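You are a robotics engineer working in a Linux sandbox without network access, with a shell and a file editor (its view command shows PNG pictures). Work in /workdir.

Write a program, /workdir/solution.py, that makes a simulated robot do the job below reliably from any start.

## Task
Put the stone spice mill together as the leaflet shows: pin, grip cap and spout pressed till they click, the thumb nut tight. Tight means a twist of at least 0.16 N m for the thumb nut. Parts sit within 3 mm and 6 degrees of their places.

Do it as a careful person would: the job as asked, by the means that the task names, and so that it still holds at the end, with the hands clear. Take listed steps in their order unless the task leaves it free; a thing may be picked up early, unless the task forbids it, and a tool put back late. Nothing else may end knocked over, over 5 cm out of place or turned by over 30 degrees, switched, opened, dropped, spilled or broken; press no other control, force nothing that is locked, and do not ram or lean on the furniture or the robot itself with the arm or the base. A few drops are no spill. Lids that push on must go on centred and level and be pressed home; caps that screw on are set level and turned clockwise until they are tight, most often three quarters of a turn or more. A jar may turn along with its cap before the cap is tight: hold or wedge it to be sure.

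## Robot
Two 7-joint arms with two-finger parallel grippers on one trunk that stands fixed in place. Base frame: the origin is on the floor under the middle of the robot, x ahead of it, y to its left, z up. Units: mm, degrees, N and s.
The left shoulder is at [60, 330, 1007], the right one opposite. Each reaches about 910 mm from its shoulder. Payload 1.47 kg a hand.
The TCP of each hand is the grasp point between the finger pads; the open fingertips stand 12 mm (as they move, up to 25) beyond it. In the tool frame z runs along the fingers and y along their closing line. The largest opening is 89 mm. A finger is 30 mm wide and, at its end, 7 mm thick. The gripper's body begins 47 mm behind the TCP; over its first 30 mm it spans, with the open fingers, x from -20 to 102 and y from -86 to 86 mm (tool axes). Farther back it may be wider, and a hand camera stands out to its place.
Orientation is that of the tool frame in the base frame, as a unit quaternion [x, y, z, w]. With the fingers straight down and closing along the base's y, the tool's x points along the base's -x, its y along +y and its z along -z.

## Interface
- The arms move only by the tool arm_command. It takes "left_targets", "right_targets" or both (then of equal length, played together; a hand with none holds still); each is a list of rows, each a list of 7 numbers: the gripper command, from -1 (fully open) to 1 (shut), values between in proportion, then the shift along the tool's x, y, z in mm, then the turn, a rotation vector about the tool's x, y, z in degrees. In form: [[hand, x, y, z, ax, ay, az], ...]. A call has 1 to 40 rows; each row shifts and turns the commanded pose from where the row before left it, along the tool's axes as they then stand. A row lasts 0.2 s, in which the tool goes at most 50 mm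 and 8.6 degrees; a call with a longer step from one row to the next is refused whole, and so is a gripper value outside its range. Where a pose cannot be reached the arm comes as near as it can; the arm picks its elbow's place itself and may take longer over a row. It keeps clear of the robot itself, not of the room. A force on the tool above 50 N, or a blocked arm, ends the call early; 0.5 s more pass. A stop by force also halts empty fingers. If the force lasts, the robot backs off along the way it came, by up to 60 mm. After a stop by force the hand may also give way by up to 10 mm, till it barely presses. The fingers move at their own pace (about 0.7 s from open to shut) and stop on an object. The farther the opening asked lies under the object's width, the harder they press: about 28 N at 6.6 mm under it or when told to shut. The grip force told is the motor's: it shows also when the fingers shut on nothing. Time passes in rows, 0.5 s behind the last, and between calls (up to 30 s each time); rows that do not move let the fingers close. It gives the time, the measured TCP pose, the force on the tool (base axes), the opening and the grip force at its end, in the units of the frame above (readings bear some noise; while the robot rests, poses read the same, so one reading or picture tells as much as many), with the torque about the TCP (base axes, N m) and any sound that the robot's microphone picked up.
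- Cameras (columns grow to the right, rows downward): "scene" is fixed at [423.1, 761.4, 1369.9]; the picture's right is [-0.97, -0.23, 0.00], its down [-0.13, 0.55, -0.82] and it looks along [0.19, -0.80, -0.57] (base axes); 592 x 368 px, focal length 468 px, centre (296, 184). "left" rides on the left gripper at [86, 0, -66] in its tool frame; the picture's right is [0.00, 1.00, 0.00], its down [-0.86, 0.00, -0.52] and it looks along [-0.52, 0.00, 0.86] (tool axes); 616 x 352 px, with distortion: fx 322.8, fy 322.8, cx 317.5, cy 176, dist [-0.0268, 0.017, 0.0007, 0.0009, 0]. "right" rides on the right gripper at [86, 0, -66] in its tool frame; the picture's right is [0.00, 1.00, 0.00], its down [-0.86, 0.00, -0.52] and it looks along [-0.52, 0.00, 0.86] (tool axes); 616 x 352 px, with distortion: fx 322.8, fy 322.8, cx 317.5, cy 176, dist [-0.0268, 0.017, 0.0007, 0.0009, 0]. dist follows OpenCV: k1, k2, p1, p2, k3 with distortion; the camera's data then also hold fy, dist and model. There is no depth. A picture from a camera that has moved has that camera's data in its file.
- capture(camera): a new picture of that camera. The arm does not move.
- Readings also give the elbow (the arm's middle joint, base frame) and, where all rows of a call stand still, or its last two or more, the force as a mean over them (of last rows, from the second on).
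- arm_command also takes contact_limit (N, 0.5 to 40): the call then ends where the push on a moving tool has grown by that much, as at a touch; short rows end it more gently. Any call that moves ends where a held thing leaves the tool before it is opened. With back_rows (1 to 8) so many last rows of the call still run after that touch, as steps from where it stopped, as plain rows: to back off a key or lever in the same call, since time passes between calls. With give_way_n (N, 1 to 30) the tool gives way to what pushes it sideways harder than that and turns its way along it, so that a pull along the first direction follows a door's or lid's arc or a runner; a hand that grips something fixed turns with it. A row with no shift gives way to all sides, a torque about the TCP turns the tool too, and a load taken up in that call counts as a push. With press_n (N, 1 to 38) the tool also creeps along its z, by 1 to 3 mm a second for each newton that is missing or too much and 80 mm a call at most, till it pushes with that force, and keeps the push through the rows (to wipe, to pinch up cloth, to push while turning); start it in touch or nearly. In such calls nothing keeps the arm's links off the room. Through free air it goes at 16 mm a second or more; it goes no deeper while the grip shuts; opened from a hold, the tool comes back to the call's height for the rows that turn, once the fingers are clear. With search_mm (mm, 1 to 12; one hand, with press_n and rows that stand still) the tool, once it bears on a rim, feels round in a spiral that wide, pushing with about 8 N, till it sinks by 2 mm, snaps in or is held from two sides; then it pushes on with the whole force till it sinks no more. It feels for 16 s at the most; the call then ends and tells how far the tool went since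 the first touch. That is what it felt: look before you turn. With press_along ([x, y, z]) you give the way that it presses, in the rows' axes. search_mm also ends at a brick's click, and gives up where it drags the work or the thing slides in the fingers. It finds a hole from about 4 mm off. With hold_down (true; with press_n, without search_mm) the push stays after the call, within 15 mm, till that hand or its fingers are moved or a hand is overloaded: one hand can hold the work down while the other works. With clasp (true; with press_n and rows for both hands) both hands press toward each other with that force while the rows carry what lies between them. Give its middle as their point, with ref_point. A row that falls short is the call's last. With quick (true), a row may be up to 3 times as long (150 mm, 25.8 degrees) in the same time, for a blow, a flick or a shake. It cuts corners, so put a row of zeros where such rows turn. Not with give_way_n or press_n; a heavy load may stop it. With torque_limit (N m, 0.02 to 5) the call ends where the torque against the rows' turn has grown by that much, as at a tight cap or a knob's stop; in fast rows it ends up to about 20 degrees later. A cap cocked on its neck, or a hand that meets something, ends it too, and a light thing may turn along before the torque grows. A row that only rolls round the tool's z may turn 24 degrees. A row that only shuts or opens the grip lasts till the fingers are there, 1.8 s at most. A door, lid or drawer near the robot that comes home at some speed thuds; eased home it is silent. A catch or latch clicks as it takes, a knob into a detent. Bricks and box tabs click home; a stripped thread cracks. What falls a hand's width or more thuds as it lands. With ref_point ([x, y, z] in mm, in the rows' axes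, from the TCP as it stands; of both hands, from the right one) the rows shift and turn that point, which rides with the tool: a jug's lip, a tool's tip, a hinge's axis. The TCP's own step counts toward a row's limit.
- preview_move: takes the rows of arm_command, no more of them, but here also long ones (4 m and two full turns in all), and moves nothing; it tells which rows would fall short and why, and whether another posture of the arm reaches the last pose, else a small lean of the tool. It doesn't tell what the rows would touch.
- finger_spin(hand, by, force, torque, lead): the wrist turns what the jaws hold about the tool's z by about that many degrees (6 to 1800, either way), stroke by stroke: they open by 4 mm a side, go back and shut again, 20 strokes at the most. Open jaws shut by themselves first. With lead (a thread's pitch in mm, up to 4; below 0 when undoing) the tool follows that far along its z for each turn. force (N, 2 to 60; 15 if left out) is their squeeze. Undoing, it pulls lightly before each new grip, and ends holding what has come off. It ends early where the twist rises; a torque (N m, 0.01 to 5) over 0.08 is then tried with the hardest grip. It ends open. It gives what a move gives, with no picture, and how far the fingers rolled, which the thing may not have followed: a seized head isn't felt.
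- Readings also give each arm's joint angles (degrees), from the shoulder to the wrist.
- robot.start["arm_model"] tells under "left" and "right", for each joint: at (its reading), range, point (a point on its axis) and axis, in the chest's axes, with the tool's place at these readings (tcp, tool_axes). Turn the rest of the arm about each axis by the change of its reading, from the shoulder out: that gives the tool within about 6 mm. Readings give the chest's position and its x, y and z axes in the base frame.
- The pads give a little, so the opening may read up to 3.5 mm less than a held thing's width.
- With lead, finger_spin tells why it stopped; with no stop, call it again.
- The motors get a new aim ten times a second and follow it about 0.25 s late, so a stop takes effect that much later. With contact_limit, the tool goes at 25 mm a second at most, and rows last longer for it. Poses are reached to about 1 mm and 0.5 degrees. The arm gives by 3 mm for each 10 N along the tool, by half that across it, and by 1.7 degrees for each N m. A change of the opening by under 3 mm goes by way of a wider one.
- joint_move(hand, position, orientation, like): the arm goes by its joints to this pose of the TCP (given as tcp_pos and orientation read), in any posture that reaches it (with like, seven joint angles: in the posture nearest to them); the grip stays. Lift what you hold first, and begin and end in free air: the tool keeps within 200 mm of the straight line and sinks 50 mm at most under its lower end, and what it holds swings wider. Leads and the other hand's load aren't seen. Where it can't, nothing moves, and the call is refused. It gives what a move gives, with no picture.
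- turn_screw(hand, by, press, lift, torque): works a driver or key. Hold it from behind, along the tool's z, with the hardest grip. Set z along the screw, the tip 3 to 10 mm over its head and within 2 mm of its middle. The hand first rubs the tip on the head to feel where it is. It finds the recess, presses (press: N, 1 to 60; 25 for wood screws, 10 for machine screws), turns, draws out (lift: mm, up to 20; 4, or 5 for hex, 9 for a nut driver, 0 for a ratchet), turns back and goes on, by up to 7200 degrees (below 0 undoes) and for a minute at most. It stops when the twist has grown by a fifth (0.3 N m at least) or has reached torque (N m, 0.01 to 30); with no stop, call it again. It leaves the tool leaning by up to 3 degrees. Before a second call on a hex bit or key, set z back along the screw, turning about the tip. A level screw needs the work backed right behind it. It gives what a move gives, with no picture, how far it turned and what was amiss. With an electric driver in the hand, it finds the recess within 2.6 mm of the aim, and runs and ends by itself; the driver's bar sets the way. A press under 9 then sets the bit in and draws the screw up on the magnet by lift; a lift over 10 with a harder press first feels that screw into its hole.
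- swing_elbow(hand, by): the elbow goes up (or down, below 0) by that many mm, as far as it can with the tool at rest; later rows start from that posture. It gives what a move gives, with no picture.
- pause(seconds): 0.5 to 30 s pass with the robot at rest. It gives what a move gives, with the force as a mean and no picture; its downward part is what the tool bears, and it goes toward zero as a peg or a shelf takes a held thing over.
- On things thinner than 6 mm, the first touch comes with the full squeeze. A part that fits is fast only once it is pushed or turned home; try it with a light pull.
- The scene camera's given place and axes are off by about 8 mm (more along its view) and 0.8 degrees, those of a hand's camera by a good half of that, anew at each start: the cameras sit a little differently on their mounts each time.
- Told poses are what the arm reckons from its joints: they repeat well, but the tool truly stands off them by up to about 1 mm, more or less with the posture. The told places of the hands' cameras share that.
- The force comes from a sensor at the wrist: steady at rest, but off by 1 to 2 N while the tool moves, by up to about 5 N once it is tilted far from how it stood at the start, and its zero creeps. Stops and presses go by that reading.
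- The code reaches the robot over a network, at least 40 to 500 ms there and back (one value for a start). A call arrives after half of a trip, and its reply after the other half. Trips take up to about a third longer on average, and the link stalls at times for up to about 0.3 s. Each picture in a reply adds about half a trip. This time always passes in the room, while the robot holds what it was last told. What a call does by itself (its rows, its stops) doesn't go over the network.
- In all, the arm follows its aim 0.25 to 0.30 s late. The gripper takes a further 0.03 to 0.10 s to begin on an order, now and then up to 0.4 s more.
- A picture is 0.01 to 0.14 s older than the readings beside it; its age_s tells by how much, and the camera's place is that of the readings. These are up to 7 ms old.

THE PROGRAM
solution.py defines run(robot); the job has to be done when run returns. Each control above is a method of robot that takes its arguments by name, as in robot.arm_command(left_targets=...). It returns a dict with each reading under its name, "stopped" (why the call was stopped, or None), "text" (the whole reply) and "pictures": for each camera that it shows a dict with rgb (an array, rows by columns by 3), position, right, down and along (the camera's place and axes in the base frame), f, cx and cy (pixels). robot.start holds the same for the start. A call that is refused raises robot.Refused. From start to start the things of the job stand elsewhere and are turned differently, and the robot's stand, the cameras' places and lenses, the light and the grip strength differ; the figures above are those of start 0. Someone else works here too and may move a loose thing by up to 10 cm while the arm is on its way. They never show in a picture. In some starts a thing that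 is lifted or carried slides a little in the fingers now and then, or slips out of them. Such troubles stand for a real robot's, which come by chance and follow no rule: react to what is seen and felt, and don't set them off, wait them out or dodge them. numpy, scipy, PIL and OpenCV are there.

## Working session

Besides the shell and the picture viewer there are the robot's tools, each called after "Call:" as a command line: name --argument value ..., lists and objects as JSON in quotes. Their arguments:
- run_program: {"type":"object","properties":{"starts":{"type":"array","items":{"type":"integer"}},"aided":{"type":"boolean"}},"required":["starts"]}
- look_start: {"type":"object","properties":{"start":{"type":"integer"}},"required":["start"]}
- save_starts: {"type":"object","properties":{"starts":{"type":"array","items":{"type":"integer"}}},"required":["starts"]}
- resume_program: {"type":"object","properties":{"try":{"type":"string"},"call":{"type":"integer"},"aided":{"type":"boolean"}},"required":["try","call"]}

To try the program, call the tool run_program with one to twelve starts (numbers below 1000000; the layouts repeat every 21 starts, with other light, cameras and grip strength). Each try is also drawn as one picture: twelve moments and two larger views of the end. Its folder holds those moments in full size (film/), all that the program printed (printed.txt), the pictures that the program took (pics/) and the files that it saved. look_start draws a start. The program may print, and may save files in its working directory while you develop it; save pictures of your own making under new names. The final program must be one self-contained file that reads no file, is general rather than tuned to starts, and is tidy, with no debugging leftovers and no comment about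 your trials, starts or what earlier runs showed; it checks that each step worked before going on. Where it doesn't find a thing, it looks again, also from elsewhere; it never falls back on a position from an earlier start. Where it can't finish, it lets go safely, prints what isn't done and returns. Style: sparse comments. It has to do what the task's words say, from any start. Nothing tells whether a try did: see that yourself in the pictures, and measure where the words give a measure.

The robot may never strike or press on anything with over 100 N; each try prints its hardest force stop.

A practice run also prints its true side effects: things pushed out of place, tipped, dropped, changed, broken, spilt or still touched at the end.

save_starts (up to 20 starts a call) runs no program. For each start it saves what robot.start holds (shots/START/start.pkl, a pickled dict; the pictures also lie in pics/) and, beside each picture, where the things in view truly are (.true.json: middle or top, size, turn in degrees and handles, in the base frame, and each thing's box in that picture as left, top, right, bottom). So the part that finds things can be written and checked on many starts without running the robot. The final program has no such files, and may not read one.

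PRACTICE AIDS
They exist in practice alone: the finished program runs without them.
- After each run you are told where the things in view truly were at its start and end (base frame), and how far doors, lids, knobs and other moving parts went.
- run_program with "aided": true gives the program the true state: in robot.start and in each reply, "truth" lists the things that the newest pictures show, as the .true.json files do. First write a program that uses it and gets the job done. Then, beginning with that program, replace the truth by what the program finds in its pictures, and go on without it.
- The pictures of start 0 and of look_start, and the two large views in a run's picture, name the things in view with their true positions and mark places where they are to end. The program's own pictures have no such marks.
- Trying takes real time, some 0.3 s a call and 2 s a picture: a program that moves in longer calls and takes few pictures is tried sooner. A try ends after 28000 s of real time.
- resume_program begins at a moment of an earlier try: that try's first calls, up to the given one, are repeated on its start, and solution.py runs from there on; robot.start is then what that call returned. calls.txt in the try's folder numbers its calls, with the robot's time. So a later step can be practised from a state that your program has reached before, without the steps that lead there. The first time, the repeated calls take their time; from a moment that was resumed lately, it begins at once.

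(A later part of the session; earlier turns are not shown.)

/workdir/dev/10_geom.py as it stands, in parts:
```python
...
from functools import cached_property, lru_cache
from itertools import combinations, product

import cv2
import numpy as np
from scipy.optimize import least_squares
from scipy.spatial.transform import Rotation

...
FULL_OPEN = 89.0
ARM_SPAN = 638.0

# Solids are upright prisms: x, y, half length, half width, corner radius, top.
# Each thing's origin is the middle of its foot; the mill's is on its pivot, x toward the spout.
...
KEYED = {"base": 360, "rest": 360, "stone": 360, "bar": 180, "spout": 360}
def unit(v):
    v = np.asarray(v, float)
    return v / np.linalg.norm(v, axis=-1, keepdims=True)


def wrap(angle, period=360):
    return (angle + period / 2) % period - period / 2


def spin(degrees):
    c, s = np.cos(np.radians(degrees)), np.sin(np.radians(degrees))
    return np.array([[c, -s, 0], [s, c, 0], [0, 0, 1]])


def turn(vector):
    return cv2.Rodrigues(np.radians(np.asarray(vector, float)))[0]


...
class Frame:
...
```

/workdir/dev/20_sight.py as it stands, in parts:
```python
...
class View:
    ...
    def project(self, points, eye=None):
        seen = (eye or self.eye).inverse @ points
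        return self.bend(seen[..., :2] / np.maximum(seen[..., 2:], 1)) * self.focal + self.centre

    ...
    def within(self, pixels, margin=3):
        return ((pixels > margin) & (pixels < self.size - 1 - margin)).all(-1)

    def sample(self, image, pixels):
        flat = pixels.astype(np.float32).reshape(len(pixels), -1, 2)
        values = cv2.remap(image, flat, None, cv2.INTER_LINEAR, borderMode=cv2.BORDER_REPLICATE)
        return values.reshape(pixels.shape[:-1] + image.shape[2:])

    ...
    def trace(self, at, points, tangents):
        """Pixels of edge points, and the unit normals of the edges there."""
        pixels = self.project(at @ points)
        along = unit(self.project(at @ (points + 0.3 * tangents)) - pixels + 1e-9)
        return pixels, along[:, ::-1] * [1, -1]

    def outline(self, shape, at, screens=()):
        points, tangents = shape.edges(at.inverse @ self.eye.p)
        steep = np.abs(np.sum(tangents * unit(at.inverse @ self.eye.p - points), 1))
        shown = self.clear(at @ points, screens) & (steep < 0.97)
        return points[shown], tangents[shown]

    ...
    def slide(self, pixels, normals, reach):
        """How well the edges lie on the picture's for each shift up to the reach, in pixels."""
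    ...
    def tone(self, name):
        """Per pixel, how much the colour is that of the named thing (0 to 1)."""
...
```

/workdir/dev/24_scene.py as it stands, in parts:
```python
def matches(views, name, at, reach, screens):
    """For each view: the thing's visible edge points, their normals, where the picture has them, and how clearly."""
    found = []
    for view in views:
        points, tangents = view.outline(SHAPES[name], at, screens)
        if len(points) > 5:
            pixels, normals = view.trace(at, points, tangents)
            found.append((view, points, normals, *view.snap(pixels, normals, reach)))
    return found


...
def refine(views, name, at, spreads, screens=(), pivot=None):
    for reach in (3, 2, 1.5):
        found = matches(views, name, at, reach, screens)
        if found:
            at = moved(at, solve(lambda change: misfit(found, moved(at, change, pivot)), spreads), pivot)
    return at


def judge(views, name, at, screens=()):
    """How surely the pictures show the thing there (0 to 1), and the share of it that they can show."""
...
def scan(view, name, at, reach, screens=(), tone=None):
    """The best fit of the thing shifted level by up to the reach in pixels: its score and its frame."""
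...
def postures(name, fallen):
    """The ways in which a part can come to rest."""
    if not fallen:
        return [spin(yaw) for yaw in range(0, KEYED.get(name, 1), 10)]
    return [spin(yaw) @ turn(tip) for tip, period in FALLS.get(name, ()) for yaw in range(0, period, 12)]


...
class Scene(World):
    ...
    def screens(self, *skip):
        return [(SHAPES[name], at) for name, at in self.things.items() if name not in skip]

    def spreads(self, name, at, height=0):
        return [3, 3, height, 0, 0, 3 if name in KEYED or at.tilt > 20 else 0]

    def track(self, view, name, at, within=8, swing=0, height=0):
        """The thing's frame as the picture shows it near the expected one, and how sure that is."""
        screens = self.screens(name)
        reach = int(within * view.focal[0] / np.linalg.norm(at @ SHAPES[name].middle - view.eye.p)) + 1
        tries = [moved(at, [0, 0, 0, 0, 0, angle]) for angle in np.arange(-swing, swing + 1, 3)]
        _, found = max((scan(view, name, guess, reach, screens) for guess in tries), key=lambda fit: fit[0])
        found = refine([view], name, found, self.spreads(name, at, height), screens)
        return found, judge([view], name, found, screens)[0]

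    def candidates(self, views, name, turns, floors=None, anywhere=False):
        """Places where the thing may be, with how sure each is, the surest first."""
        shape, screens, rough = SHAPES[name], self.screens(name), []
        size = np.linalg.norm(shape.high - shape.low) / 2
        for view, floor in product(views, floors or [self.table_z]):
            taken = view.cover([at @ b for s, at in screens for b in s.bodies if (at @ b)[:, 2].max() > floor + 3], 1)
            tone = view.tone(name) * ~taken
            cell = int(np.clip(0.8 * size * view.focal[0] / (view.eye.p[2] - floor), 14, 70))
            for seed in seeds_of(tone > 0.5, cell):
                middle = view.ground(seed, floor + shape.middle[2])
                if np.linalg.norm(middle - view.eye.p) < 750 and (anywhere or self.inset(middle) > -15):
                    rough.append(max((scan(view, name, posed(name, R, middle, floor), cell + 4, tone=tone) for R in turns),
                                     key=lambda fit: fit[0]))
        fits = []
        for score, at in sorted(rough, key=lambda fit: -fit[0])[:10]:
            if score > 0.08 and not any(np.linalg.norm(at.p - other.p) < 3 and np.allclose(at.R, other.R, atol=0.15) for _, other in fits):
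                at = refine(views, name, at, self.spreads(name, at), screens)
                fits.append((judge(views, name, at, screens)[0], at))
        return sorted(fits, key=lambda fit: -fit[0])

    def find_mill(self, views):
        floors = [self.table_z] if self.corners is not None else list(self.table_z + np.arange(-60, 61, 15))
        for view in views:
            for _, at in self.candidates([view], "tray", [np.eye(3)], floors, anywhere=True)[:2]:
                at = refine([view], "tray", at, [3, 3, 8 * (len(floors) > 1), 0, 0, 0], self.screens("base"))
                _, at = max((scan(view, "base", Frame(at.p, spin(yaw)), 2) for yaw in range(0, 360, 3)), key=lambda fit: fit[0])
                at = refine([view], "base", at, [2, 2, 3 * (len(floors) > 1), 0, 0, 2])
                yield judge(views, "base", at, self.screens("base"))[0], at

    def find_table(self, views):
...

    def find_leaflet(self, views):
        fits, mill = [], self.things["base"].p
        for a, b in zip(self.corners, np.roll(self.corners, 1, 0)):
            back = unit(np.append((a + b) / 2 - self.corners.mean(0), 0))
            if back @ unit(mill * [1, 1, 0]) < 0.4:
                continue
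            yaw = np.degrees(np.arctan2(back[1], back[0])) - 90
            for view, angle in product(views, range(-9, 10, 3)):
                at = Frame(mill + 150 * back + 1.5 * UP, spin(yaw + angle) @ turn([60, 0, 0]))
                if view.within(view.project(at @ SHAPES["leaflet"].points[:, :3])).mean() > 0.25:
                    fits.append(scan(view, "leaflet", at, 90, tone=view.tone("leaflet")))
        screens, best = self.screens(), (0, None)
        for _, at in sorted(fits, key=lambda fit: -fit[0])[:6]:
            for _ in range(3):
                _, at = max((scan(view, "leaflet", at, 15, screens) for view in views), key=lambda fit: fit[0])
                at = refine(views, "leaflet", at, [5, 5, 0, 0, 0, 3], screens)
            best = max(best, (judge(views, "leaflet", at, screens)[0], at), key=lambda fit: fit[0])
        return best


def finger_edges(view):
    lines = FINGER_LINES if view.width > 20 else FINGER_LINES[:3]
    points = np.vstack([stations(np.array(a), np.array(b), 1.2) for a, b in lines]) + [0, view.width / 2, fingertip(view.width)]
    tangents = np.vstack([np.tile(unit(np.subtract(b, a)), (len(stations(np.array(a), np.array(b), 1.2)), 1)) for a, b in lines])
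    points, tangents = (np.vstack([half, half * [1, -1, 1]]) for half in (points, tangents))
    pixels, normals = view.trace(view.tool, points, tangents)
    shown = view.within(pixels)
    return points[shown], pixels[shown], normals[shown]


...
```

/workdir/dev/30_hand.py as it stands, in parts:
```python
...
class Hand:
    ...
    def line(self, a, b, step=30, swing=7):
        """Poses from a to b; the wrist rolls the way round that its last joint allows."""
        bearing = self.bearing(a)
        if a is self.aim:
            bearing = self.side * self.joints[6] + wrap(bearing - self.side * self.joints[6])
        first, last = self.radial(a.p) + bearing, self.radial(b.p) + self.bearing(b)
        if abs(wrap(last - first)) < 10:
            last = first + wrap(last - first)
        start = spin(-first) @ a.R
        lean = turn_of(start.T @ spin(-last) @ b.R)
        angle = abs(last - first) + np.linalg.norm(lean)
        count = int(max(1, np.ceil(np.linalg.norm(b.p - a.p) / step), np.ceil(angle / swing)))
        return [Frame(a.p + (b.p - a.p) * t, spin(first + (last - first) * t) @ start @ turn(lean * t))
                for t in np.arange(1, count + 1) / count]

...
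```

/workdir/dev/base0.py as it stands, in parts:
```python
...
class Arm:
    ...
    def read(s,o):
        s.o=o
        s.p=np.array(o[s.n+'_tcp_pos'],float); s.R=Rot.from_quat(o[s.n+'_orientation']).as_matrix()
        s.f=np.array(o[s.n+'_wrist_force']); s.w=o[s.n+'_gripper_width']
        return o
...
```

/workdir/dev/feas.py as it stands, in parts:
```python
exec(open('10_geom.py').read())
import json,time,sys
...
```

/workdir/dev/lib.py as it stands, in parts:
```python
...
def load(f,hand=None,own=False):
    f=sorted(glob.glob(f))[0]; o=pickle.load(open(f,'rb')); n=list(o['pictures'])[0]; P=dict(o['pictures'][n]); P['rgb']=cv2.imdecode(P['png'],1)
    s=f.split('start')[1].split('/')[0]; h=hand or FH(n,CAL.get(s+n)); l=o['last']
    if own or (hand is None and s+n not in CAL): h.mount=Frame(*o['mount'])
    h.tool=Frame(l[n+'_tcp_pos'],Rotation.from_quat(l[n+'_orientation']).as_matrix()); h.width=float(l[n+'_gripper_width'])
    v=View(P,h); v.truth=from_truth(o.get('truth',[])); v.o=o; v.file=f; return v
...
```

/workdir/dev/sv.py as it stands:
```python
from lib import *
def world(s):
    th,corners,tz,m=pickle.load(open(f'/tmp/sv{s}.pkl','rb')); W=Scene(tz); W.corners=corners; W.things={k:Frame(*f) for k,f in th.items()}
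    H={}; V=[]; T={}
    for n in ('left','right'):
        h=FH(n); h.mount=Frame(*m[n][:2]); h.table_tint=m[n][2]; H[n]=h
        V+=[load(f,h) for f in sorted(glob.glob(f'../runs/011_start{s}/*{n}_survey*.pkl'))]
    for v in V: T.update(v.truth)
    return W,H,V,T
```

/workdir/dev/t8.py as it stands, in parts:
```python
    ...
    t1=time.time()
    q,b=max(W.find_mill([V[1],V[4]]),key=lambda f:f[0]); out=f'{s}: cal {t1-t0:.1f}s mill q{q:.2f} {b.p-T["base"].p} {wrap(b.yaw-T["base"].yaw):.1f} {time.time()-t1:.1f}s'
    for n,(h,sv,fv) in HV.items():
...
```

```bash
cd /workdir/dev; export OMP_NUM_THREADS=1; python3 - <<'E'
s=open('24_scene.py').read()
a=s.index("    def find_leaflet"); b=s.index("def finger_edges")
s=s[:a]+'''    def find_leaflet(self, views):
        """The leaflet leans at a far edge of the table: its frame, from where its paper meets the table's colour."""
        rim = np.array([(x, 0, 0, 0, -1, 0) for x in range(-200, 201, 20)]
                       + [(210 * side, y, 0, side, 0, 0) for y in range(10, 160, 20) for side in (1, -1)], float)
        offsets = np.array(list(product(range(-150, 151, 6), range(-330, -60, 6), [1.5])))
        best = -np.inf, None
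        for a, b in zip(self.corners, np.roll(self.corners, 1, 0)):
            back = unit((a + b) / 2 - self.corners.mean(0))
            if back @ unit(self.corners.mean(0)) < 0.4:
                continue
            for angle in (-4, 0, 4):
                edge = Frame([*(a + b) / 2, self.table_z], spin(np.degrees(np.arctan2(back[1], back[0])) - 90 + angle))
                places, R, score = edge @ offsets, edge.R @ turn([60, 0, 0]), 0
                for view, side in product(views, (1, -1)):
                    pixels = view.project(places[:, None] + (rim[:, :3] + 5 * side * rim[:, 3:]) @ R.T)
                    score = score + side * (view.sample(view.tone("table"), pixels) * view.within(pixels)).sum(1)
                best = max(best, (score.max(), Frame(places[score.argmax()], R)), key=lambda fit: fit[0])
        return best[0] / len(rim), refine(views, "leaflet", best[1], [3, 3, 0, 0, 0, 1], self.screens())


'''+s[b:]
s=s.replace('''        floors = [self.table_z] if self.corners is not None else list(self.table_z + np.arange(-60, 61, 15))
        for view in views:
            for _, at in self.candidates([view], "tray", [np.eye(3)], floors, anywhere=True)[:2]:
                at = refine([view], "tray", at, [3, 3, 8 * (len(floors) > 1), 0, 0, 0], self.screens("base"))
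                _, at = max((scan(view, "base", Frame(at.p, spin(yaw)), 2) for yaw in range(0, 360, 3)), key=lambda fit: fit[0])
                at = refine([view], "base", at, [2, 2, 3 * (len(floors) > 1), 0, 0, 2])
                yield judge(views, "base", at, self.screens("base"))[0], at
''','''        """The mill's frame and how sure that is; until the table is known, at any height."""
        known, best = self.corners is not None, (0, None)
        for rise, view in product([0] if known else [0, -15, 15, -30, 30, -45, 45, -60, 60], views):
            for _, at in self.candidates([view], "tray", [np.eye(3)], self.table_z + rise, anywhere=True)[:1]:
                at = refine([view], "tray", at, [3, 3, 0 if known else 8, 0, 0, 0], self.screens("base", "tray"))
                _, at = max((scan(view, "base", Frame(at.p, spin(yaw)), 2) for yaw in range(0, 360, 3)), key=first)
                at = refine(views, "base", at, [2, 2, 0 if known else 3, 0, 0, 2], self.screens("base"))
                best = max(best, (judge(views, "base", at, self.screens("base"))[0], at), key=first)
            if best[0] > 0.45:
                break
        return best
''')
s=s.replace("key=lambda fit: fit[0]","key=first")
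s=s.replace("def candidates(self, views, name, turns, floors=None, anywhere=False):","def candidates(self, views, name, turns, floor, anywhere=False):")
s=s.replace("for view, floor in product(views, floors or [self.table_z]):","for view in views:")
open('24_scene.py','w').write(s)
s=open('10_geom.py').read()
s=s.replace("from itertools import combinations, product\n","from itertools import combinations, product\nfrom operator import itemgetter\n").replace("from scipy.optimize import least_squares\n","")
s=s.replace("ARM_SPAN = 638.0\n","ARM_SPAN = 638.0\nfirst = itemgetter(0)\n")
open('10_geom.py','w').write(s)
s=open('30_hand.py').read()
s=s.replace("first, last = self.radial","begin, end = self.radial").replace("wrap(last - first)","wrap(end - begin)").replace("last = first + wrap","end = begin + wrap").replace("spin(-first)","spin(-begin)").replace("spin(-last)","spin(-end)").replace("abs(last - first)","abs(end - begin)").replace("spin(first + (last - first) * t)","spin(begin + (end - begin) * t)")
open('30_hand.py','w').write(s)
s=open('t8.py').read()
s=s.replace("q,b=max(W.find_mill([V[1],V[4]]),key=lambda f:f[0])","q,b=W.find_mill([V[1],V[4]])")
open('t8.py','w').write(s)
E
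grep -n "first\|last" 30_hand.py
(python3 t8.py 0 1 3 4 5 8 > /tmp/a.txt 2>&1 &  python3 t8.py 9 10 12 13 15 19 > /tmp/b.txt 2>&1; wait); cat /tmp/a.txt /tmp/b.txt | cut -c1-150
```

```text
43:        """Poses from a to b; the wrist rolls the way round that its last joint allows."""
0: cal 0.5s mill q0.60 [-0.08 -0.15  0.2 ] -0.7 3.1s |l [0.44 0.76 0.28] rot[ 0.01 -0.08  0.05] e[ 0.02  0.   -0.02] |r [ 0.79 -1.5   0.87] rot[ 0.24 
   table [[491, 394], [491, -278], [1047, -278], [1047, 394]] leaflet 1.41 [-2.33 -1.6   0.87] 0.9 0.2s
1: cal 0.4s mill q0.68 [-0.14 -0.45 -0.21] -0.1 3.1s |l [-0.09  0.29 -0.21] rot[ 0.1  -0.06 -0.07] e[ 0.11 -0.11  0.11] |r [ 0.21 -0.32 -0.75] rot[ 0.
   table [[490, 296], [490, -376], [1042, -376], [1042, 296]] leaflet 2.33 [ 0.54  2.92 -0.75] -0.1 0.2s
3: cal 0.4s mill q0.69 [-0.76  0.15 -0.99] 0.2 3.2s |l [-0.14  1.49 -0.83] rot[-0.02 -0.14 -0.12] e[ 0.02 -0.17 -0.05] |r [ 0.09 -0.15 -0.15] rot[ 0.2
   table [[321, -11], [721, -411], [1199, 67], [799, 467]] leaflet 1.74 [-2.32 -0.09 -0.15] 0.5 0.5s
4: cal 0.4s mill q0.55 [-1.    1.51 -0.58] 1.0 3.0s |l [ 0.2   1.58 -1.2 ] rot[ 0.06 -0.03  0.07] e[0.18 0.03 0.02] |r [ 1.29 -0.13  0.65] rot[ 0.07 -
   table [[488, -327], [1048, -327], [1048, 345], [488, 345]] leaflet 1.6 [-0.05  1.34  0.65] 0.1 0.2s
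5: cal 0.4s mill q0.66 [-0.23  0.45 -0.69] 0.4 3.1s |l [0.95 1.08 0.27] rot[ 0.06 -0.01 -0.09] e[ 0.1  -0.08 -0.27] |r [ 0.71  0.25 -0.58] rot[ 0.19 -
   table [[490, 397], [490, -279], [1050, -279], [1050, 397]] leaflet 2.4 [ 0.52  1.21 -0.58] 0.1 0.2s
8: cal 0.4s mill q0.69 [-0.54 -0.32 -0.01] -0.5 3.2s |l [-1.13  0.75 -0.98] rot[-0.08 -0.26  0.05] e[-0.09 -0.11 -0.1 ] |r [-0.16  0.02 -1.11] rot[-0.
   table [[488, -326], [1048, -326], [1048, 346], [488, 346]] leaflet 2.42 [-0.61  0.32 -1.11] -0.1 0.2s
9: cal 0.5s mill q0.60 [-1.22 -0.65  0.5 ] 0.4 3.3s |l [0.15 0.1  0.27] rot[0.09 0.05 0.24] e[ 0.3  -0.77 -0.21] |r [ 0.71 -0.67 -1.51] rot[ 0.23 -0.0
   table [[490, 393], [490, -279], [1046, -279], [1046, 393]] leaflet 1.88 [ 3.07 -7.13 -1.51] -0.5 0.2s
10: cal 0.4s mill q0.56 [-0.99  0.97 -0.79] 0.7 3.2s |l [ 0.02  0.97 -0.38] rot[ 0.12 -0.03 -0.01] e[ 0.05 -0.05  0.26] |r [-0.19  0.87 -0.78] rot[-0.
   table [[490, -325], [1050, -325], [1050, 343], [490, 343]] leaflet 2.7 [-0.73  0.36 -0.78] -0.1 0.2s
12: cal 0.4s mill q0.64 [ 1.14  0.71 -0.36] 0.0 3.2s |l [ 0.41  1.13 -0.59] rot[ 0.03 -0.11 -0.13] e[-0.03 -0.22  0.15] |r [ 0.69  0.45 -0.68] rot[ 0.
   table [[489, 395], [489, -277], [1041, -277], [1041, 395]] leaflet 2.39 [-0.09  2.34 -0.68] -0.4 0.2s
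13: cal 0.4s mill q0.49 [-2.   -0.8   0.23] -0.8 3.0s |l [-0.48 -0.32  1.04] rot[-0.05  0.12 -0.09] e[-0.19  0.02 -0.18] |r [-0.8   0.96 -2.62] rot[ 0
   table [[490, 395], [490, -277], [1050, -277], [1050, 395]] leaflet 2.46 [-0.98 -4.19 -2.62] -0.0 0.2s
15: cal 0.4s mill q0.65 [-0.06  0.53 -0.58] 0.1 3.2s |l [0.6  1.43 0.02] rot[ 0.25 -0.13 -0.05] e[ 0.34 -0.12 -0.19] |r [ 0.8   1.14 -1.01] rot[ 0.37 
   table [[248, -10], [656, -413], [1134, 70], [726, 474]] leaflet 2.29 [ 0.51  0.78 -1.01] -0.3 0.4s
19: cal 0.4s mill q0.52 [1.75 0.16 0.89] -0.9 3.1s |l [ 0.97  0.33 -0.33] rot[ 0.22 -0.07 -0.08] e[ 0.2  -0.13 -0.97] |r [ 1.73 -0.32 -1.19] rot[ 0.29
   table [[490, -328], [1046, -328], [1046, 348], [490, 348]] leaflet 2.66 [ 2.23 -0.26 -1.19] -0.0 0.2s
```

```bash
cd /workdir/dev; export OMP_NUM_THREADS=1; cat > t10.py <<'E'
from sv import *
ORDER=['stone','rest','cup','sieve','spout','bar','grip','cap','nut','spacer','pin','steel','leather']
ON={'pin':(-75,0,5),'steel':(-5,0,13),'leather':(60,0,13)}
for s in sys.argv[1:]:
    W,H,V,T=world(s); out=f'{s}:'; t00=time.time()
    for n in ORDER:
        t0=time.time()
        if n in ON:
            at=Frame(W.things['rest']@ON[n]); c=[]
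            for v in V:
                if v.within(v.project(at.p)):
                    f,q=W.track(v,n,at); f=refine(V,n,f,W.spreads(n,f),W.screens(n)); c.append((judge(V,n,f,W.screens(n))[0],f))
            c.sort(key=lambda x:-x[0])
        else: c=W.candidates(V,n,postures(n,False),W.table_z)
        if not c: out+=f' {n} NONE'; continue
        q,at=c[0]; W.things[n]=at
        e=np.linalg.norm((at.p-T[n].p)[:2]) if n in T else -1
        o=[q2 for q2,a2 in c[1:] if np.linalg.norm(a2.p-at.p)>8 or n in KEYED and abs(wrap(a2.yaw-at.yaw,KEYED[n]))>15]
        out+=f' {n[:4]} {q:.2f}/{max(o+[0]):.2f} e{e:.1f}'+(f',{wrap(at.yaw-T[n].yaw,KEYED[n]):.0f}' if n in KEYED and n in T else '')+(f' ({time.time()-t0:.0f}s)' if time.time()-t0>2 else '')+' |'
    print(out,f'{time.time()-t00:.0f}s',flush=True)
E
(python3 t10.py 0 1 3 4 5 8 > /tmp/a.txt 2>&1 &  python3 t10.py 9 10 12 13 15 19 > /tmp/b.txt 2>&1; wait); cat /tmp/a.txt /tmp/b.txt
```

```text
0: ston 0.54/0.48 e0.4,-5 (10s) | rest 0.69/0.19 e0.6,-0 (3s) | cup 0.53/0.29 e0.9 (3s) | siev 0.63/0.30 e1.5 | spou 0.76/0.07 e1.1,0 | bar 0.69/0.19 e0.4,0 | grip 0.74/0.00 e0.5 | cap 0.77/0.00 e1.2 | nut 0.65/0.34 e1.3 | spac 0.79/0.33 e0.4 | pin 0.42/0.00 e0.8 | stee 0.72/0.00 e0.9 | leat 0.77/0.00 e1.3 | 19s
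1: ston 0.58/0.50 e0.7,-1 (10s) | rest 0.71/0.11 e0.7,0 (4s) | cup 0.50/0.41 e0.5 (3s) | siev 0.73/0.23 e0.2 | spou 0.73/0.10 e0.4,-0 (2s) | bar 0.80/0.15 e0.4,0 | grip 0.75/0.00 e0.6 | cap 0.83/0.00 e0.2 | nut 0.74/0.31 e0.2 | spac 0.75/0.34 e0.5 | pin 0.15/0.00 e1.5 | stee 0.34/0.00 e0.2 | leat 0.76/0.00 e0.6 | 21s
3: ston 0.53/0.34 e1.9,-2 (17s) | rest 0.39/0.33 e1.3,2 (4s) | cup 0.46/0.23 e2.0 (4s) | siev 0.58/0.31 e0.9 | spou 0.79/0.67 e1.7,0 | bar 0.71/0.14 e2.0,0 | grip 0.60/0.00 e0.9 | cap 0.82/0.00 e1.9 | nut 0.54/0.25 e0.8 | spac 0.75/0.24 e1.2 | pin 0.36/0.00 e1.8 | stee 0.60/0.00 e0.6 | leat 0.66/0.00 e1.1 | 28s
4: ston 0.41/0.40 e0.4,162 (9s) | rest 0.54/0.46 e1.9,-1 (4s) | cup 0.47/0.22 e0.9 (3s) | siev 0.61/0.26 e1.8 | spou 0.70/0.61 e0.9,0 (2s) | bar 0.72/0.14 e0.2,-0 | grip 0.57/0.03 e1.2 | cap 0.64/0.00 e1.0 | nut 0.42/0.28 e0.4 | spac 0.61/0.31 e1.3 | pin 0.36/0.00 e1.8 | stee 0.25/0.00 e1.0 | leat 0.68/0.00 e1.4 | 22s
5: ston 0.56/0.50 e0.9,-3 (13s) | rest 0.78/0.56 e0.6,0 (5s) | cup 0.55/0.26 e1.1 (3s) | siev 0.68/0.27 e0.4 | spou 0.80/0.73 e0.5,-0 | bar 0.81/0.12 e1.3,-0 | grip 0.79/0.06 e0.6 | cap 0.82/0.00 e0.8 | nut 0.63/0.26 e1.6 | spac 0.78/0.28 e0.2 | pin 0.41/0.00 e1.2 | stee 0.75/0.00 e0.6 | leat 0.82/0.00 e1.4 | 25s
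8: ston 0.57/0.53 e0.7,-2 (11s) | rest 0.66/0.20 e0.7,0 (3s) | cup 0.53/0.39 e0.6 (3s) | siev 0.65/0.27 e0.8 | spou 0.71/0.08 e0.7,0 | bar 0.78/0.16 e0.4,0 | grip 0.71/0.00 e1.0 | cap 0.88/0.00 e1.0 | nut 0.53/0.27 e0.7 | spac 0.77/0.28 e1.4 | pin 0.39/0.03 e0.4 | stee 0.55/0.00 e0.5 | leat 0.77/0.00 e0.9 | 21s
9: ston 0.55/0.54 e1.1,-9 (10s) | rest 0.49/0.32 e1.0,1 (4s) | cup 0.49/0.28 e0.8 (3s) | siev 0.67/0.28 e1.5 | spou 0.73/0.07 e1.3,0 | bar 0.87/0.14 e0.7,0 | grip 0.76/0.00 e0.8 | cap 0.88/0.00 e0.7 | nut 0.67/0.28 e0.8 | spac 0.77/0.27 e0.5 | pin 0.37/0.27 e1.0 | stee 0.36/0.00 e0.4 | leat 0.80/0.00 e1.1 | 21s
10: ston 0.52/0.51 e0.1,-178 (10s) | rest 0.76/0.39 e1.6,-0 (4s) | cup 0.51/0.22 e1.3 (2s) | siev 0.68/0.24 e1.1 | spou 0.73/0.49 e1.6,0 (2s) | bar 0.73/0.11 e0.3,-0 | grip 0.76/0.08 e0.1 | cap 0.74/0.00 e0.4 | nut 0.67/0.23 e1.5 | spac 0.79/0.27 e0.5 | pin 0.36/0.00 e0.2 | stee 0.59/0.00 e0.9 | leat 0.77/0.00 e1.3 | 21s
12: ston 0.56/0.55 e0.5,7 (11s) | rest 0.75/0.41 e0.9,-0 (4s) | cup 0.48/0.24 e0.9 (3s) | siev 0.67/0.27 e1.6 | spou 0.68/0.00 e1.2,-0 (2s) | bar 0.73/0.15 e0.4,-0 | grip 0.73/0.00 e0.6 | cap 0.75/0.00 e0.7 | nut 0.56/0.21 e1.1 | spac 0.70/0.29 e0.9 | pin 0.42/0.00 e1.4 | stee 0.72/0.00 e1.4 | leat 0.73/0.00 e1.5 | 22s
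13: ston 0.35/0.33 e1.2,-4 (9s) | rest 0.54/0.34 e1.2,1 (4s) | cup 0.49/0.33 e1.2 (3s) | siev 0.56/0.33 e2.0 | spou 0.71/0.07 e0.7,0 (2s) | bar 0.59/0.16 e1.1,1 | grip 0.65/0.00 e0.6 | cap 0.59/0.00 e2.5 | nut 0.61/0.25 e2.1 | spac 0.62/0.32 e1.0 | pin 0.35/0.00 e0.9 | stee 0.73/0.00 e1.3 | leat 0.82/0.00 e1.8 | 21s
15: ston 0.55/0.52 e1.4,170 (16s) | rest 0.44/0.31 e3.5,-1 (3s) | cup 0.51/0.32 e1.6 (3s) | siev 0.60/0.28 e1.7 | spou 0.59/0.55 e1.2,1 (2s) | bar 0.78/0.14 e2.4,0 | grip 0.78/0.00 e2.2 | cap 0.90/0.00 e2.5 | nut 0.61/0.34 e1.3 | spac 0.65/0.35 e1.2 | pin 0.28/0.00 e2.7 | stee 0.44/0.00 e2.1 | leat 0.68/0.00 e1.6 | 28s
19: ston 0.53/0.45 e0.7,-2 (11s) | rest 0.66/0.44 e2.2,-0 (4s) | cup 0.56/0.24 e2.1 (3s) | siev 0.62/0.29 e1.9 | spou 0.74/0.48 e1.5,0 | bar 0.71/0.15 e0.8,0 | grip 0.66/0.03 e0.5 | cap 0.79/0.00 e0.5 | nut 0.61/0.24 e3.2 | spac 0.66/0.35 e1.4 | pin 0.45/0.08 e2.0 | stee 0.61/0.00 e1.9 | leat 0.77/0.00 e2.7 | 22s
```

```bash
cd /workdir/dev; export OMP_NUM_THREADS=1; cat > t11.py <<'E'
from sv import *
def tw(views,name,at,angles,screens):
    out=[]
    for a in angles:
        fr=at@Frame(R=spin(a)); tot=0
        for v in views:
            p,t=v.outline(SHAPES[name],fr,screens)
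            if name=='stone':
                r=np.hypot(*p[:,:2].T); k=(r>21)&(r<55); p,t=p[k],t[k]
            if len(p): tot+=v.slide(*v.trace(fr,p,t),1).max()*len(p)
        out.append(tot)
    return np.array(out)
for s in sys.argv[1:]:
    W,H,V,T=world(s); t0=time.time()
    q,at=W.candidates(V,'stone',[np.eye(3)],W.table_z)[0]; t1=time.time()
    A=np.arange(0,360,3); sc=tw(V,'stone',at,A,W.screens('stone')); k=sc.argmax(); f=at@Frame(R=spin(A[k]))
    far=abs(wrap(A-A[k]))>12
    f=refine(V,'stone',f,W.spreads('stone',f),W.screens('stone'))
    out=f'{s}: stone {t1-t0:.1f}+{time.time()-t1:.1f}s q{judge(V,"stone",f)[0]:.2f} e{f.p-T["stone"].p} yaw {wrap(f.yaw-T["stone"].yaw):.1f} sc {sc[k]:.0f}/{sc[far].max():.0f}/{np.median(sc):.0f}'
    q,at=W.candidates(V,'spout',postures('spout',False),W.table_z)[0]
    print(out,'spout',round(wrap(at.yaw-T['spout'].yaw)),tw(V,'spout',at,[0,180],W.screens()).round(),flush=True)
E
(python3 t11.py 0 1 3 4 5 8 > /tmp/a.txt 2>&1 &  python3 t11.py 9 10 12 13 15 19 > /tmp/b.txt 2>&1; wait); cat /tmp/a.txt /tmp/b.txt; cat exh.py ex2.py
```

```text
0: stone 2.1+3.4s q0.55 e[0.57 0.71 0.87] yaw -2.4 sc 89/38/7 spout 0 [565. 460.]
1: stone 2.0+3.5s q0.56 e[ 0.4  -0.68 -0.75] yaw -1.4 sc 161/49/11 spout 0 [537. 440.]
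3: stone 2.5+3.1s q0.52 e[-1.11  1.62 -0.15] yaw -2.1 sc 26/17/4 spout 0 [416. 370.]
4: stone 2.1+3.3s q0.41 e[-0.45 -0.27  0.65] yaw 0.1 sc 110/41/12 spout 0 [957. 857.]
5: stone 2.3+3.4s q0.56 e[ 0.28  0.65 -0.58] yaw -0.0 sc 99/43/8 spout 0 [1033.  947.]
8: stone 2.1+3.5s q0.57 e[-0.41  0.31 -1.11] yaw -2.0 sc 77/29/8 spout 0 [737. 618.]
9: stone 1.9+3.4s q0.59 e[ 1.17 -0.19 -1.51] yaw -2.7 sc 93/48/8 spout 0 [931. 823.]
10: stone 2.0+3.5s q0.56 e[ 0.02 -0.08 -0.78] yaw -1.5 sc 85/27/5 spout 0 [906. 797.]
12: stone 1.9+3.5s q0.60 e[-0.44 -0.17 -0.68] yaw -1.2 sc 113/33/4 spout 0 [1111.  991.]
13: stone 1.8+3.3s q0.36 e[-0.89 -0.84 -2.62] yaw 0.0 sc 67/33/10 spout 0 [726. 622.]
15: stone 2.1+3.2s q0.57 e[ 0.83  1.09 -1.01] yaw -0.4 sc 59/37/9 spout 1 [976. 874.]
19: stone 2.1+3.6s q0.53 e[ 0.67 -0.22 -1.19] yaw -1.6 sc 92/43/6 spout 0 [678. 556.]

MOUNT=Frame([86,0,-66],Rotation.from_matrix(np.array([[0,1,0],[-0.8563,0,-0.5165],[-0.5165,0,0.8563]]).T).as_matrix())
def pic(h,tag):
    o=h.robot.capture(camera=h.name); SAVE(h,o,tag); return o
def best(h,name,at,lean,S,w,lift,heads,dz=0):
    out=[]
    for hd in heads:
        t=grasp_at(name,at,hd,lean)+dz*UP
        if abs(h.bearing(t))>120 or max(h.stretch(t),h.stretch(t+lift*UP))>ARM_SPAN: continue
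        g=min(h.gap(t+k*UP,S,w) for k in (0,lift/2,lift))
        out.append((min(g,5)-abs(h.bearing(t))*.01,g,hd,t))
    return max(out,key=lambda o:o[0])

A=np.arange(0,360,10.)
ax=lambda f:[f.yaw,f.yaw+180]
def ex(h): return [l[:90] for l in h.reply['text'].split('\n') if not l.startswith(('time_s','left','right','chest'))]
def setup(robot):
    W=World(730); W.things=from_truth(robot.start['truth'])
    if 'rest' not in W.things: W.things['rest']=W.things['pin']@Frame([75,0,-5])
    W.things['leaflet']=Frame(W.things['base'].p+[226,20,0],spin(-90))
    H={n:Hand(robot,n,W) for n in ('left','right')}
    for h in H.values(): h.park()
    return W,H['left'],H['right']
def pick(h,name,lean,heads=None,touch=False,height=None):
    W=h.world; w=HOLDS[name][0]; S=W.solids(skip=[name])
    _,g,hd,t=best(h,name,W.things[name],lean,S,w+12,35,A if heads is None else heads(W.things[name]))
    h.order=1-2*(w+14)/89; h.travel(t+(SOLIDS[name][-1][5]-HOLDS[name][3]+20)*UP)
    o=pic(h,name+'_pre'); tr=from_truth(o['truth']); W.things[name]=at=tr.get(name,W.things[name]); W.things['base']=tr.get('base',W.things['base'])
    t=grasp_at(name,at,hd,lean,height); LOG(name,'pick',round(g,1),hd,lean,TRUE(o,name))
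    h.follow([t+(h.aim.p[2]-t.p[2])*UP]+h.line(t+(h.aim.p[2]-t.p[2])*UP,t+(5 if touch else 0)*UP,15))
    if touch:
        st=h.follow([t+(5-k*1.0)*UP for k in range(1,9)],contact_limit=3); LOG('touch',bool(st),(h.tool.p-t.p).round(1),h.force)
        h.move(h.tool+0.4*UP)
    h.open_to(0,4); h.part,h.hold=name,h.tool.inverse@at; del W.things[name]; LOG('shut',h.width,(h.tool.p-t.p).round(1),h.force)
    h.move(h.aim+30*UP,step=6,rest=2); o=pic(h,name+'_lift'); LOG('lifted',h.width,h.force,h.torque,TRUE(o,name),(h.tool@h.hold).p.round(1),ex(h))
    return hd
def place(h,name,lean,up,heads=None,drop=0,press=(),release=True,on='base',seat=None):
    W=h.world; w=HOLDS[name][0]
    seat=seat or SEATS[name]; goal=W.things[on]@Frame(seat); S=W.solids()
    _,g,hd2,t=best(h,name,goal,lean,S,w+6,up-drop,A if heads is None else heads(goal),drop)
    h.travel(t+(up-drop+5)*UP); o=pic(h,name+'_over')
    W.things[on]=from_truth(o['truth']).get(on,W.things[on]); goal=W.things[on]@Frame(seat)
    t=grasp_at(name,goal,hd2,lean)+drop*UP; t=t+(goal.p-(t@h.hold).p)*[1,1,0]
    LOG('place',round(g,1),hd2,TRUE(o,name),(h.tool@h.hold).p.round(1),TRUE(o,'base'))
    h.move(t+(up-drop)*UP); f0=h.force
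    st=h.move(t+(0 if drop else -3)*UP,step=4,contact_limit=5)
    LOG('down',((h.tool@h.hold).p-goal.p).round(1),h.force-f0,ex(h))
    dn=(h.tool.R.T@-UP).tolist()
    if st and h.tool.p[2]-t.p[2]>4 and name!='nut':
        h.send(h.still(5),press_n=8,search_mm=3,press_along=dn); LOG('search',((h.tool@h.hold).p-goal.p).round(1),h.force-f0,ex(h))
    for n in press:
        if 'snap' in h.reply['text']: break
        h.send(h.still(6),press_n=n,press_along=dn); LOG('press',n,((h.tool@h.hold).p-goal.p).round(1),h.force-f0,ex(h))
    o=pic(h,name+'_in'); LOG('in',TRUE(o,name))
    if release:
        h.open_to(w+8); h.part=None; W.things[name]=goal
        h.move(h.aim+(up+15)*UP,rest=2); o=pic(h,name+'_done'); LOG('done',TRUE(o,name),ex(h))
def run(robot):
    W,L,R=setup(robot); by=W.things['base'].p[1]; sy=W.things['stone'].p[1]
    HOLDS['steel']=(26,0,0,.3); HOLDS['leather']=(26,0,0,.3)
    if abs(sy-286)<1:
        for lean,off,ht in ((20,0,36),(35,0,36),(10,15,36),(10,0,58)):
            hd=pick(L,'stone',lean,lambda f:[f.yaw+off],height=ht)
            L.note(robot.pause(seconds=5)); o=pic(L,'stone_held'); LOG('held',L.width,TRUE(o,'stone'))
            L.move(L.aim-36*UP,step=5,contact_limit=9); L.open_to(20); L.part=None
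            o=pic(L,'stone_set'); W.things['stone']=from_truth(o['truth'])['stone']; LOG('set',TRUE(o,'stone'))
            L.move(L.aim+75*UP)
    elif abs(sy-260)<1:
        for n,lean in (('leather',25),):
            pick(R,n,lean,touch=True)
            R.move(R.aim-29*UP); R.open_to(36); R.part=None; R.move(R.aim+40*UP)
            W.things[n]=from_truth(pic(R,n+'_set')['truth'])[n]
        pick(R,'cup',30); place(R,'cup',30,25)
        pick(R,'sieve',20); place(R,'sieve',20,25,press=(4,))
        hd=pick(R,'spout',15,lambda f:[f.yaw+180]); place(R,'spout',15,25,lambda f:[f.yaw+180],press=(6,10,15,20))
    elif abs(sy-136)<1:
        pick(R,'pin',15); place(R,'pin',15,35,press=(8,))
        pick(R,'nut',6); place(R,'nut',6,25,press=(3,),release=False)
        for k in range(3):
            R.note(robot.finger_spin(hand='right',by=1800,force=15,torque=0.22,lead=1.25)); R.aim=R.tool
            o=pic(R,'spin'); LOG('spin',R.reply['time_s'],R.tool.p,R.tool.heading,R.torque,TRUE(o,'nut'),[l for l in R.reply['text'].split('\n') if not l.startswith(('time_s','left','right_','chest'))])
            if R.reply['stopped']: break
    else:
        pick(L,'grip',15); place(L,'grip',15,75,on='stone',seat=(0,-45,28))
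        pick(L,'cap',15); place(L,'cap',15,25,on='stone',seat=(0,-45,85),press=(4,8,12,16,20))
```

```bash
cd /workdir/dev; export OMP_NUM_THREADS=1; sed -n 1,43p ex3.py | cut -c1-220; cat > t12.py <<'E'
from sv import *
R={k:[] for k in range(3)}
for s in sys.argv[1:]:
    W,H,V,T=world(s); W.things.pop('leaflet'); b=W.things['base']; b=Frame([*b.p[:2],729.6],b.R)
    for n,h in H.items():
        vs=[load(f,h) for f in sorted(glob.glob(f'../runs/011_start{s}/*{n}_mill*.pkl'))]
        if not vs: continue
        for k,sp in enumerate(([3,3,0,0,0,3],[3,3,.5,0,0,3],[3,3,.5,.1,.1,3])):
            E=[]
            for v in vs:
                tb=v.truth['base']; at=Frame([*tb.p[:2],729.6],tb.R)
                _,f=scan(v,'base',at,8); f=refine([v],'base',f,sp,pivot=Frame(f@[0,0,100]))
                E.append([*(f@[0,0,104]-tb@[0,0,104]),wrap(f.yaw-tb.yaw),judge([v],'base',f)[0]])
            E=np.array(E); R[k].append(E-E.mean(0)); 
            if k<2: print(s,n,k,'mean',E.mean(0),'sd',E.std(0),'minq',E[:,4].min().round(2))
for k in R: print(k,np.vstack(R[k]).std(0))
E
python3 t12.py 0 1 4 9 13 19
```

```text
def cam_pose(h,target,heading,lean,dist,off=0):
    R=attitude(heading,lean); C=R@MOUNT.R
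    return Frame(np.asarray(target,float)-dist*C[:,2]+off*C[:,1]-R@MOUNT.p,R)
def run(robot):
    W=World(730); H=[Hand(robot,n,W) for n in ('left','right')]
    T=from_truth(robot.start['truth'])
    for h in H:
        for k,(x,y) in enumerate(((400,200),(600,220),(780,180))):
            t=Frame([x,h.side*y,1050],attitude(0,31)); h.move(t,step=40,rest=3); o=pic(h,f'{h.name}_survey{k}'); T.update(from_truth(o['truth']))
            if k==1:
                for w in (45,8):
                    h.open_to(w,6); pic(h,f'{h.name}_fing{w}')
                h.order=-1
        h.move(Frame([350,h.side*400,1050],attitude(0,10)),step=40)
    W.things=T
    if 'leaflet' not in T: T['leaflet']=Frame(T['base'].p+[226,20,0],spin(-90))
    for h in H:
        k=0
        for db,lean,dist in ((0,31,330),(-50,35,230),(-25,12,220),(0,40,200),(25,12,220),(50,35,230),(0,25,180)):
            b=T['base']; c=b@[0,0,104]
            t=cam_pose(h,c,h.radial(c)+db,lean,dist,20)
            if h.stretch(t)>ARM_SPAN or h.gap(t,W.solids(),89)<5: LOG('skip',h.name,db,lean); continue
            try: h.travel(t)
            except Trouble as e: LOG(e); continue
            o=pic(h,f'{h.name}_mill{k}'); k+=1; T.update(from_truth(o['truth']))
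        b=T['base']; c=b@[105,0,40]
        for db in (-25,25):
            t=cam_pose(h,c,b.yaw+180+db,22,200,0)
            if h.stretch(t)>ARM_SPAN or abs(h.bearing(t))>120 or h.gap(t,W.solids(),89)<5: continue
            try: h.travel(t)
            except Trouble as e: LOG(e); continue
            pic(h,f'{h.name}_ring')
        h.park()
    h=H[1]
    for flip in (180,0):
        try:
            goal=T['base']@Frame(SEATS['spout'])
            best(h,'spout',T['spout'],15,W.solids(skip=['spout']),50,35,[T['spout'].yaw+flip])
            if best(h,'spout',goal,15,W.solids(),44,25,[goal.yaw+flip])[1]<0: continue
        except ValueError: continue
        pick(h,'spout',15,lambda f:[f.yaw+flip])
        if h.width>30: place(h,'spout',15,25,lambda f:[f.yaw+flip],press=(6,10,15))
        break
0 left 0 mean [ 0.48  0.52 -0.4  -0.45  0.65] sd [0.23 0.18 0.   0.13 0.06] minq 0.57
0 left 1 mean [ 0.57  0.56  0.53 -0.49  0.73] sd [0.16 0.2  0.38 0.06 0.02] minq 0.69
0 right 0 mean [ 0.47 -0.11 -0.4  -0.37  0.68] sd [0.32 0.38 0.   0.08 0.04] minq 0.61
0 right 1 mean [ 0.6  -0.11  0.29 -0.44  0.73] sd [0.27 0.35 0.15 0.05 0.01] minq 0.71
1 left 0 mean [-0.09 -0.21 -0.4  -0.04  0.71] sd [0.18 0.22 0.   0.04 0.02] minq 0.69
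1 left 1 mean [-0.09 -0.19 -0.29 -0.04  0.72] sd [0.18 0.2  0.23 0.04 0.02] minq 0.69
1 right 0 mean [ 0.04  0.19 -0.4  -0.14  0.7 ] sd [0.24 0.2  0.   0.09 0.01] minq 0.67
1 right 1 mean [ 0.03  0.17 -0.59 -0.13  0.71] sd [0.25 0.2  0.14 0.09 0.01] minq 0.68
4 left 0 mean [-0.09  1.33 -0.4   0.52  0.67] sd [0.11 0.32 0.   0.06 0.05] minq 0.61
4 left 1 mean [-0.13  1.34 -1.15  0.53  0.72] sd [0.1  0.3  0.3  0.08 0.02] minq 0.69
4 right 0 mean [ 0.38  0.29 -0.4   0.49  0.6 ] sd [0.22 0.33 0.   0.07 0.06] minq 0.52
4 right 1 mean [0.6  0.48 0.84 0.37 0.72] sd [0.19 0.29 0.2  0.07 0.01] minq 0.7
9 left 0 mean [-0.06 -0.33 -0.4   0.5   0.67] sd [0.27 0.26 0.   0.1  0.06] minq 0.59
9 left 1 mean [ 0.02 -0.29  0.47  0.46  0.75] sd [0.29 0.27 0.32 0.08 0.01] minq 0.73
9 right 0 mean [ 0.24 -0.3  -0.4   0.34  0.69] sd [0.37 0.32 0.   0.08 0.02] minq 0.68
9 right 1 mean [ 0.25 -0.3  -0.59  0.34  0.7 ] sd [0.33 0.33 0.36 0.08 0.01] minq 0.69
13 left 0 mean [-0.73 -0.77 -0.4  -0.18  0.68] sd [0.17 0.28 0.   0.06 0.03] minq 0.64
13 left 1 mean [-0.71 -0.73  0.01 -0.17  0.69] sd [0.16 0.26 0.13 0.07 0.02] minq 0.67
13 right 0 mean [ 0.27 -0.   -0.4  -0.38  0.66] sd [0.47 0.4  0.   0.06 0.03] minq 0.59
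13 right 1 mean [ 0.31  0.02  0.13 -0.35  0.69] sd [0.44 0.38 0.22 0.06 0.02] minq 0.66
19 left 0 mean [ 0.32 -0.38 -0.4   0.33  0.64] sd [0.41 0.21 0.   0.06 0.05] minq 0.55
19 left 1 mean [ 0.28 -0.44 -1.08  0.35  0.68] sd [0.4  0.22 0.34 0.04 0.03] minq 0.64
19 right 0 mean [ 1.08  0.31 -0.4   0.48  0.66] sd [0.37 0.39 0.   0.11 0.05] minq 0.57
19 right 1 mean [1.16 0.37 0.38 0.44 0.72] sd [0.34 0.35 0.34 0.07 0.01] minq 0.7
0 [0.3  0.3  0.   0.08 0.04]
1 [0.28 0.29 0.28 0.07 0.02]
2 [0.27 0.27 0.26 0.06 0.02]
```

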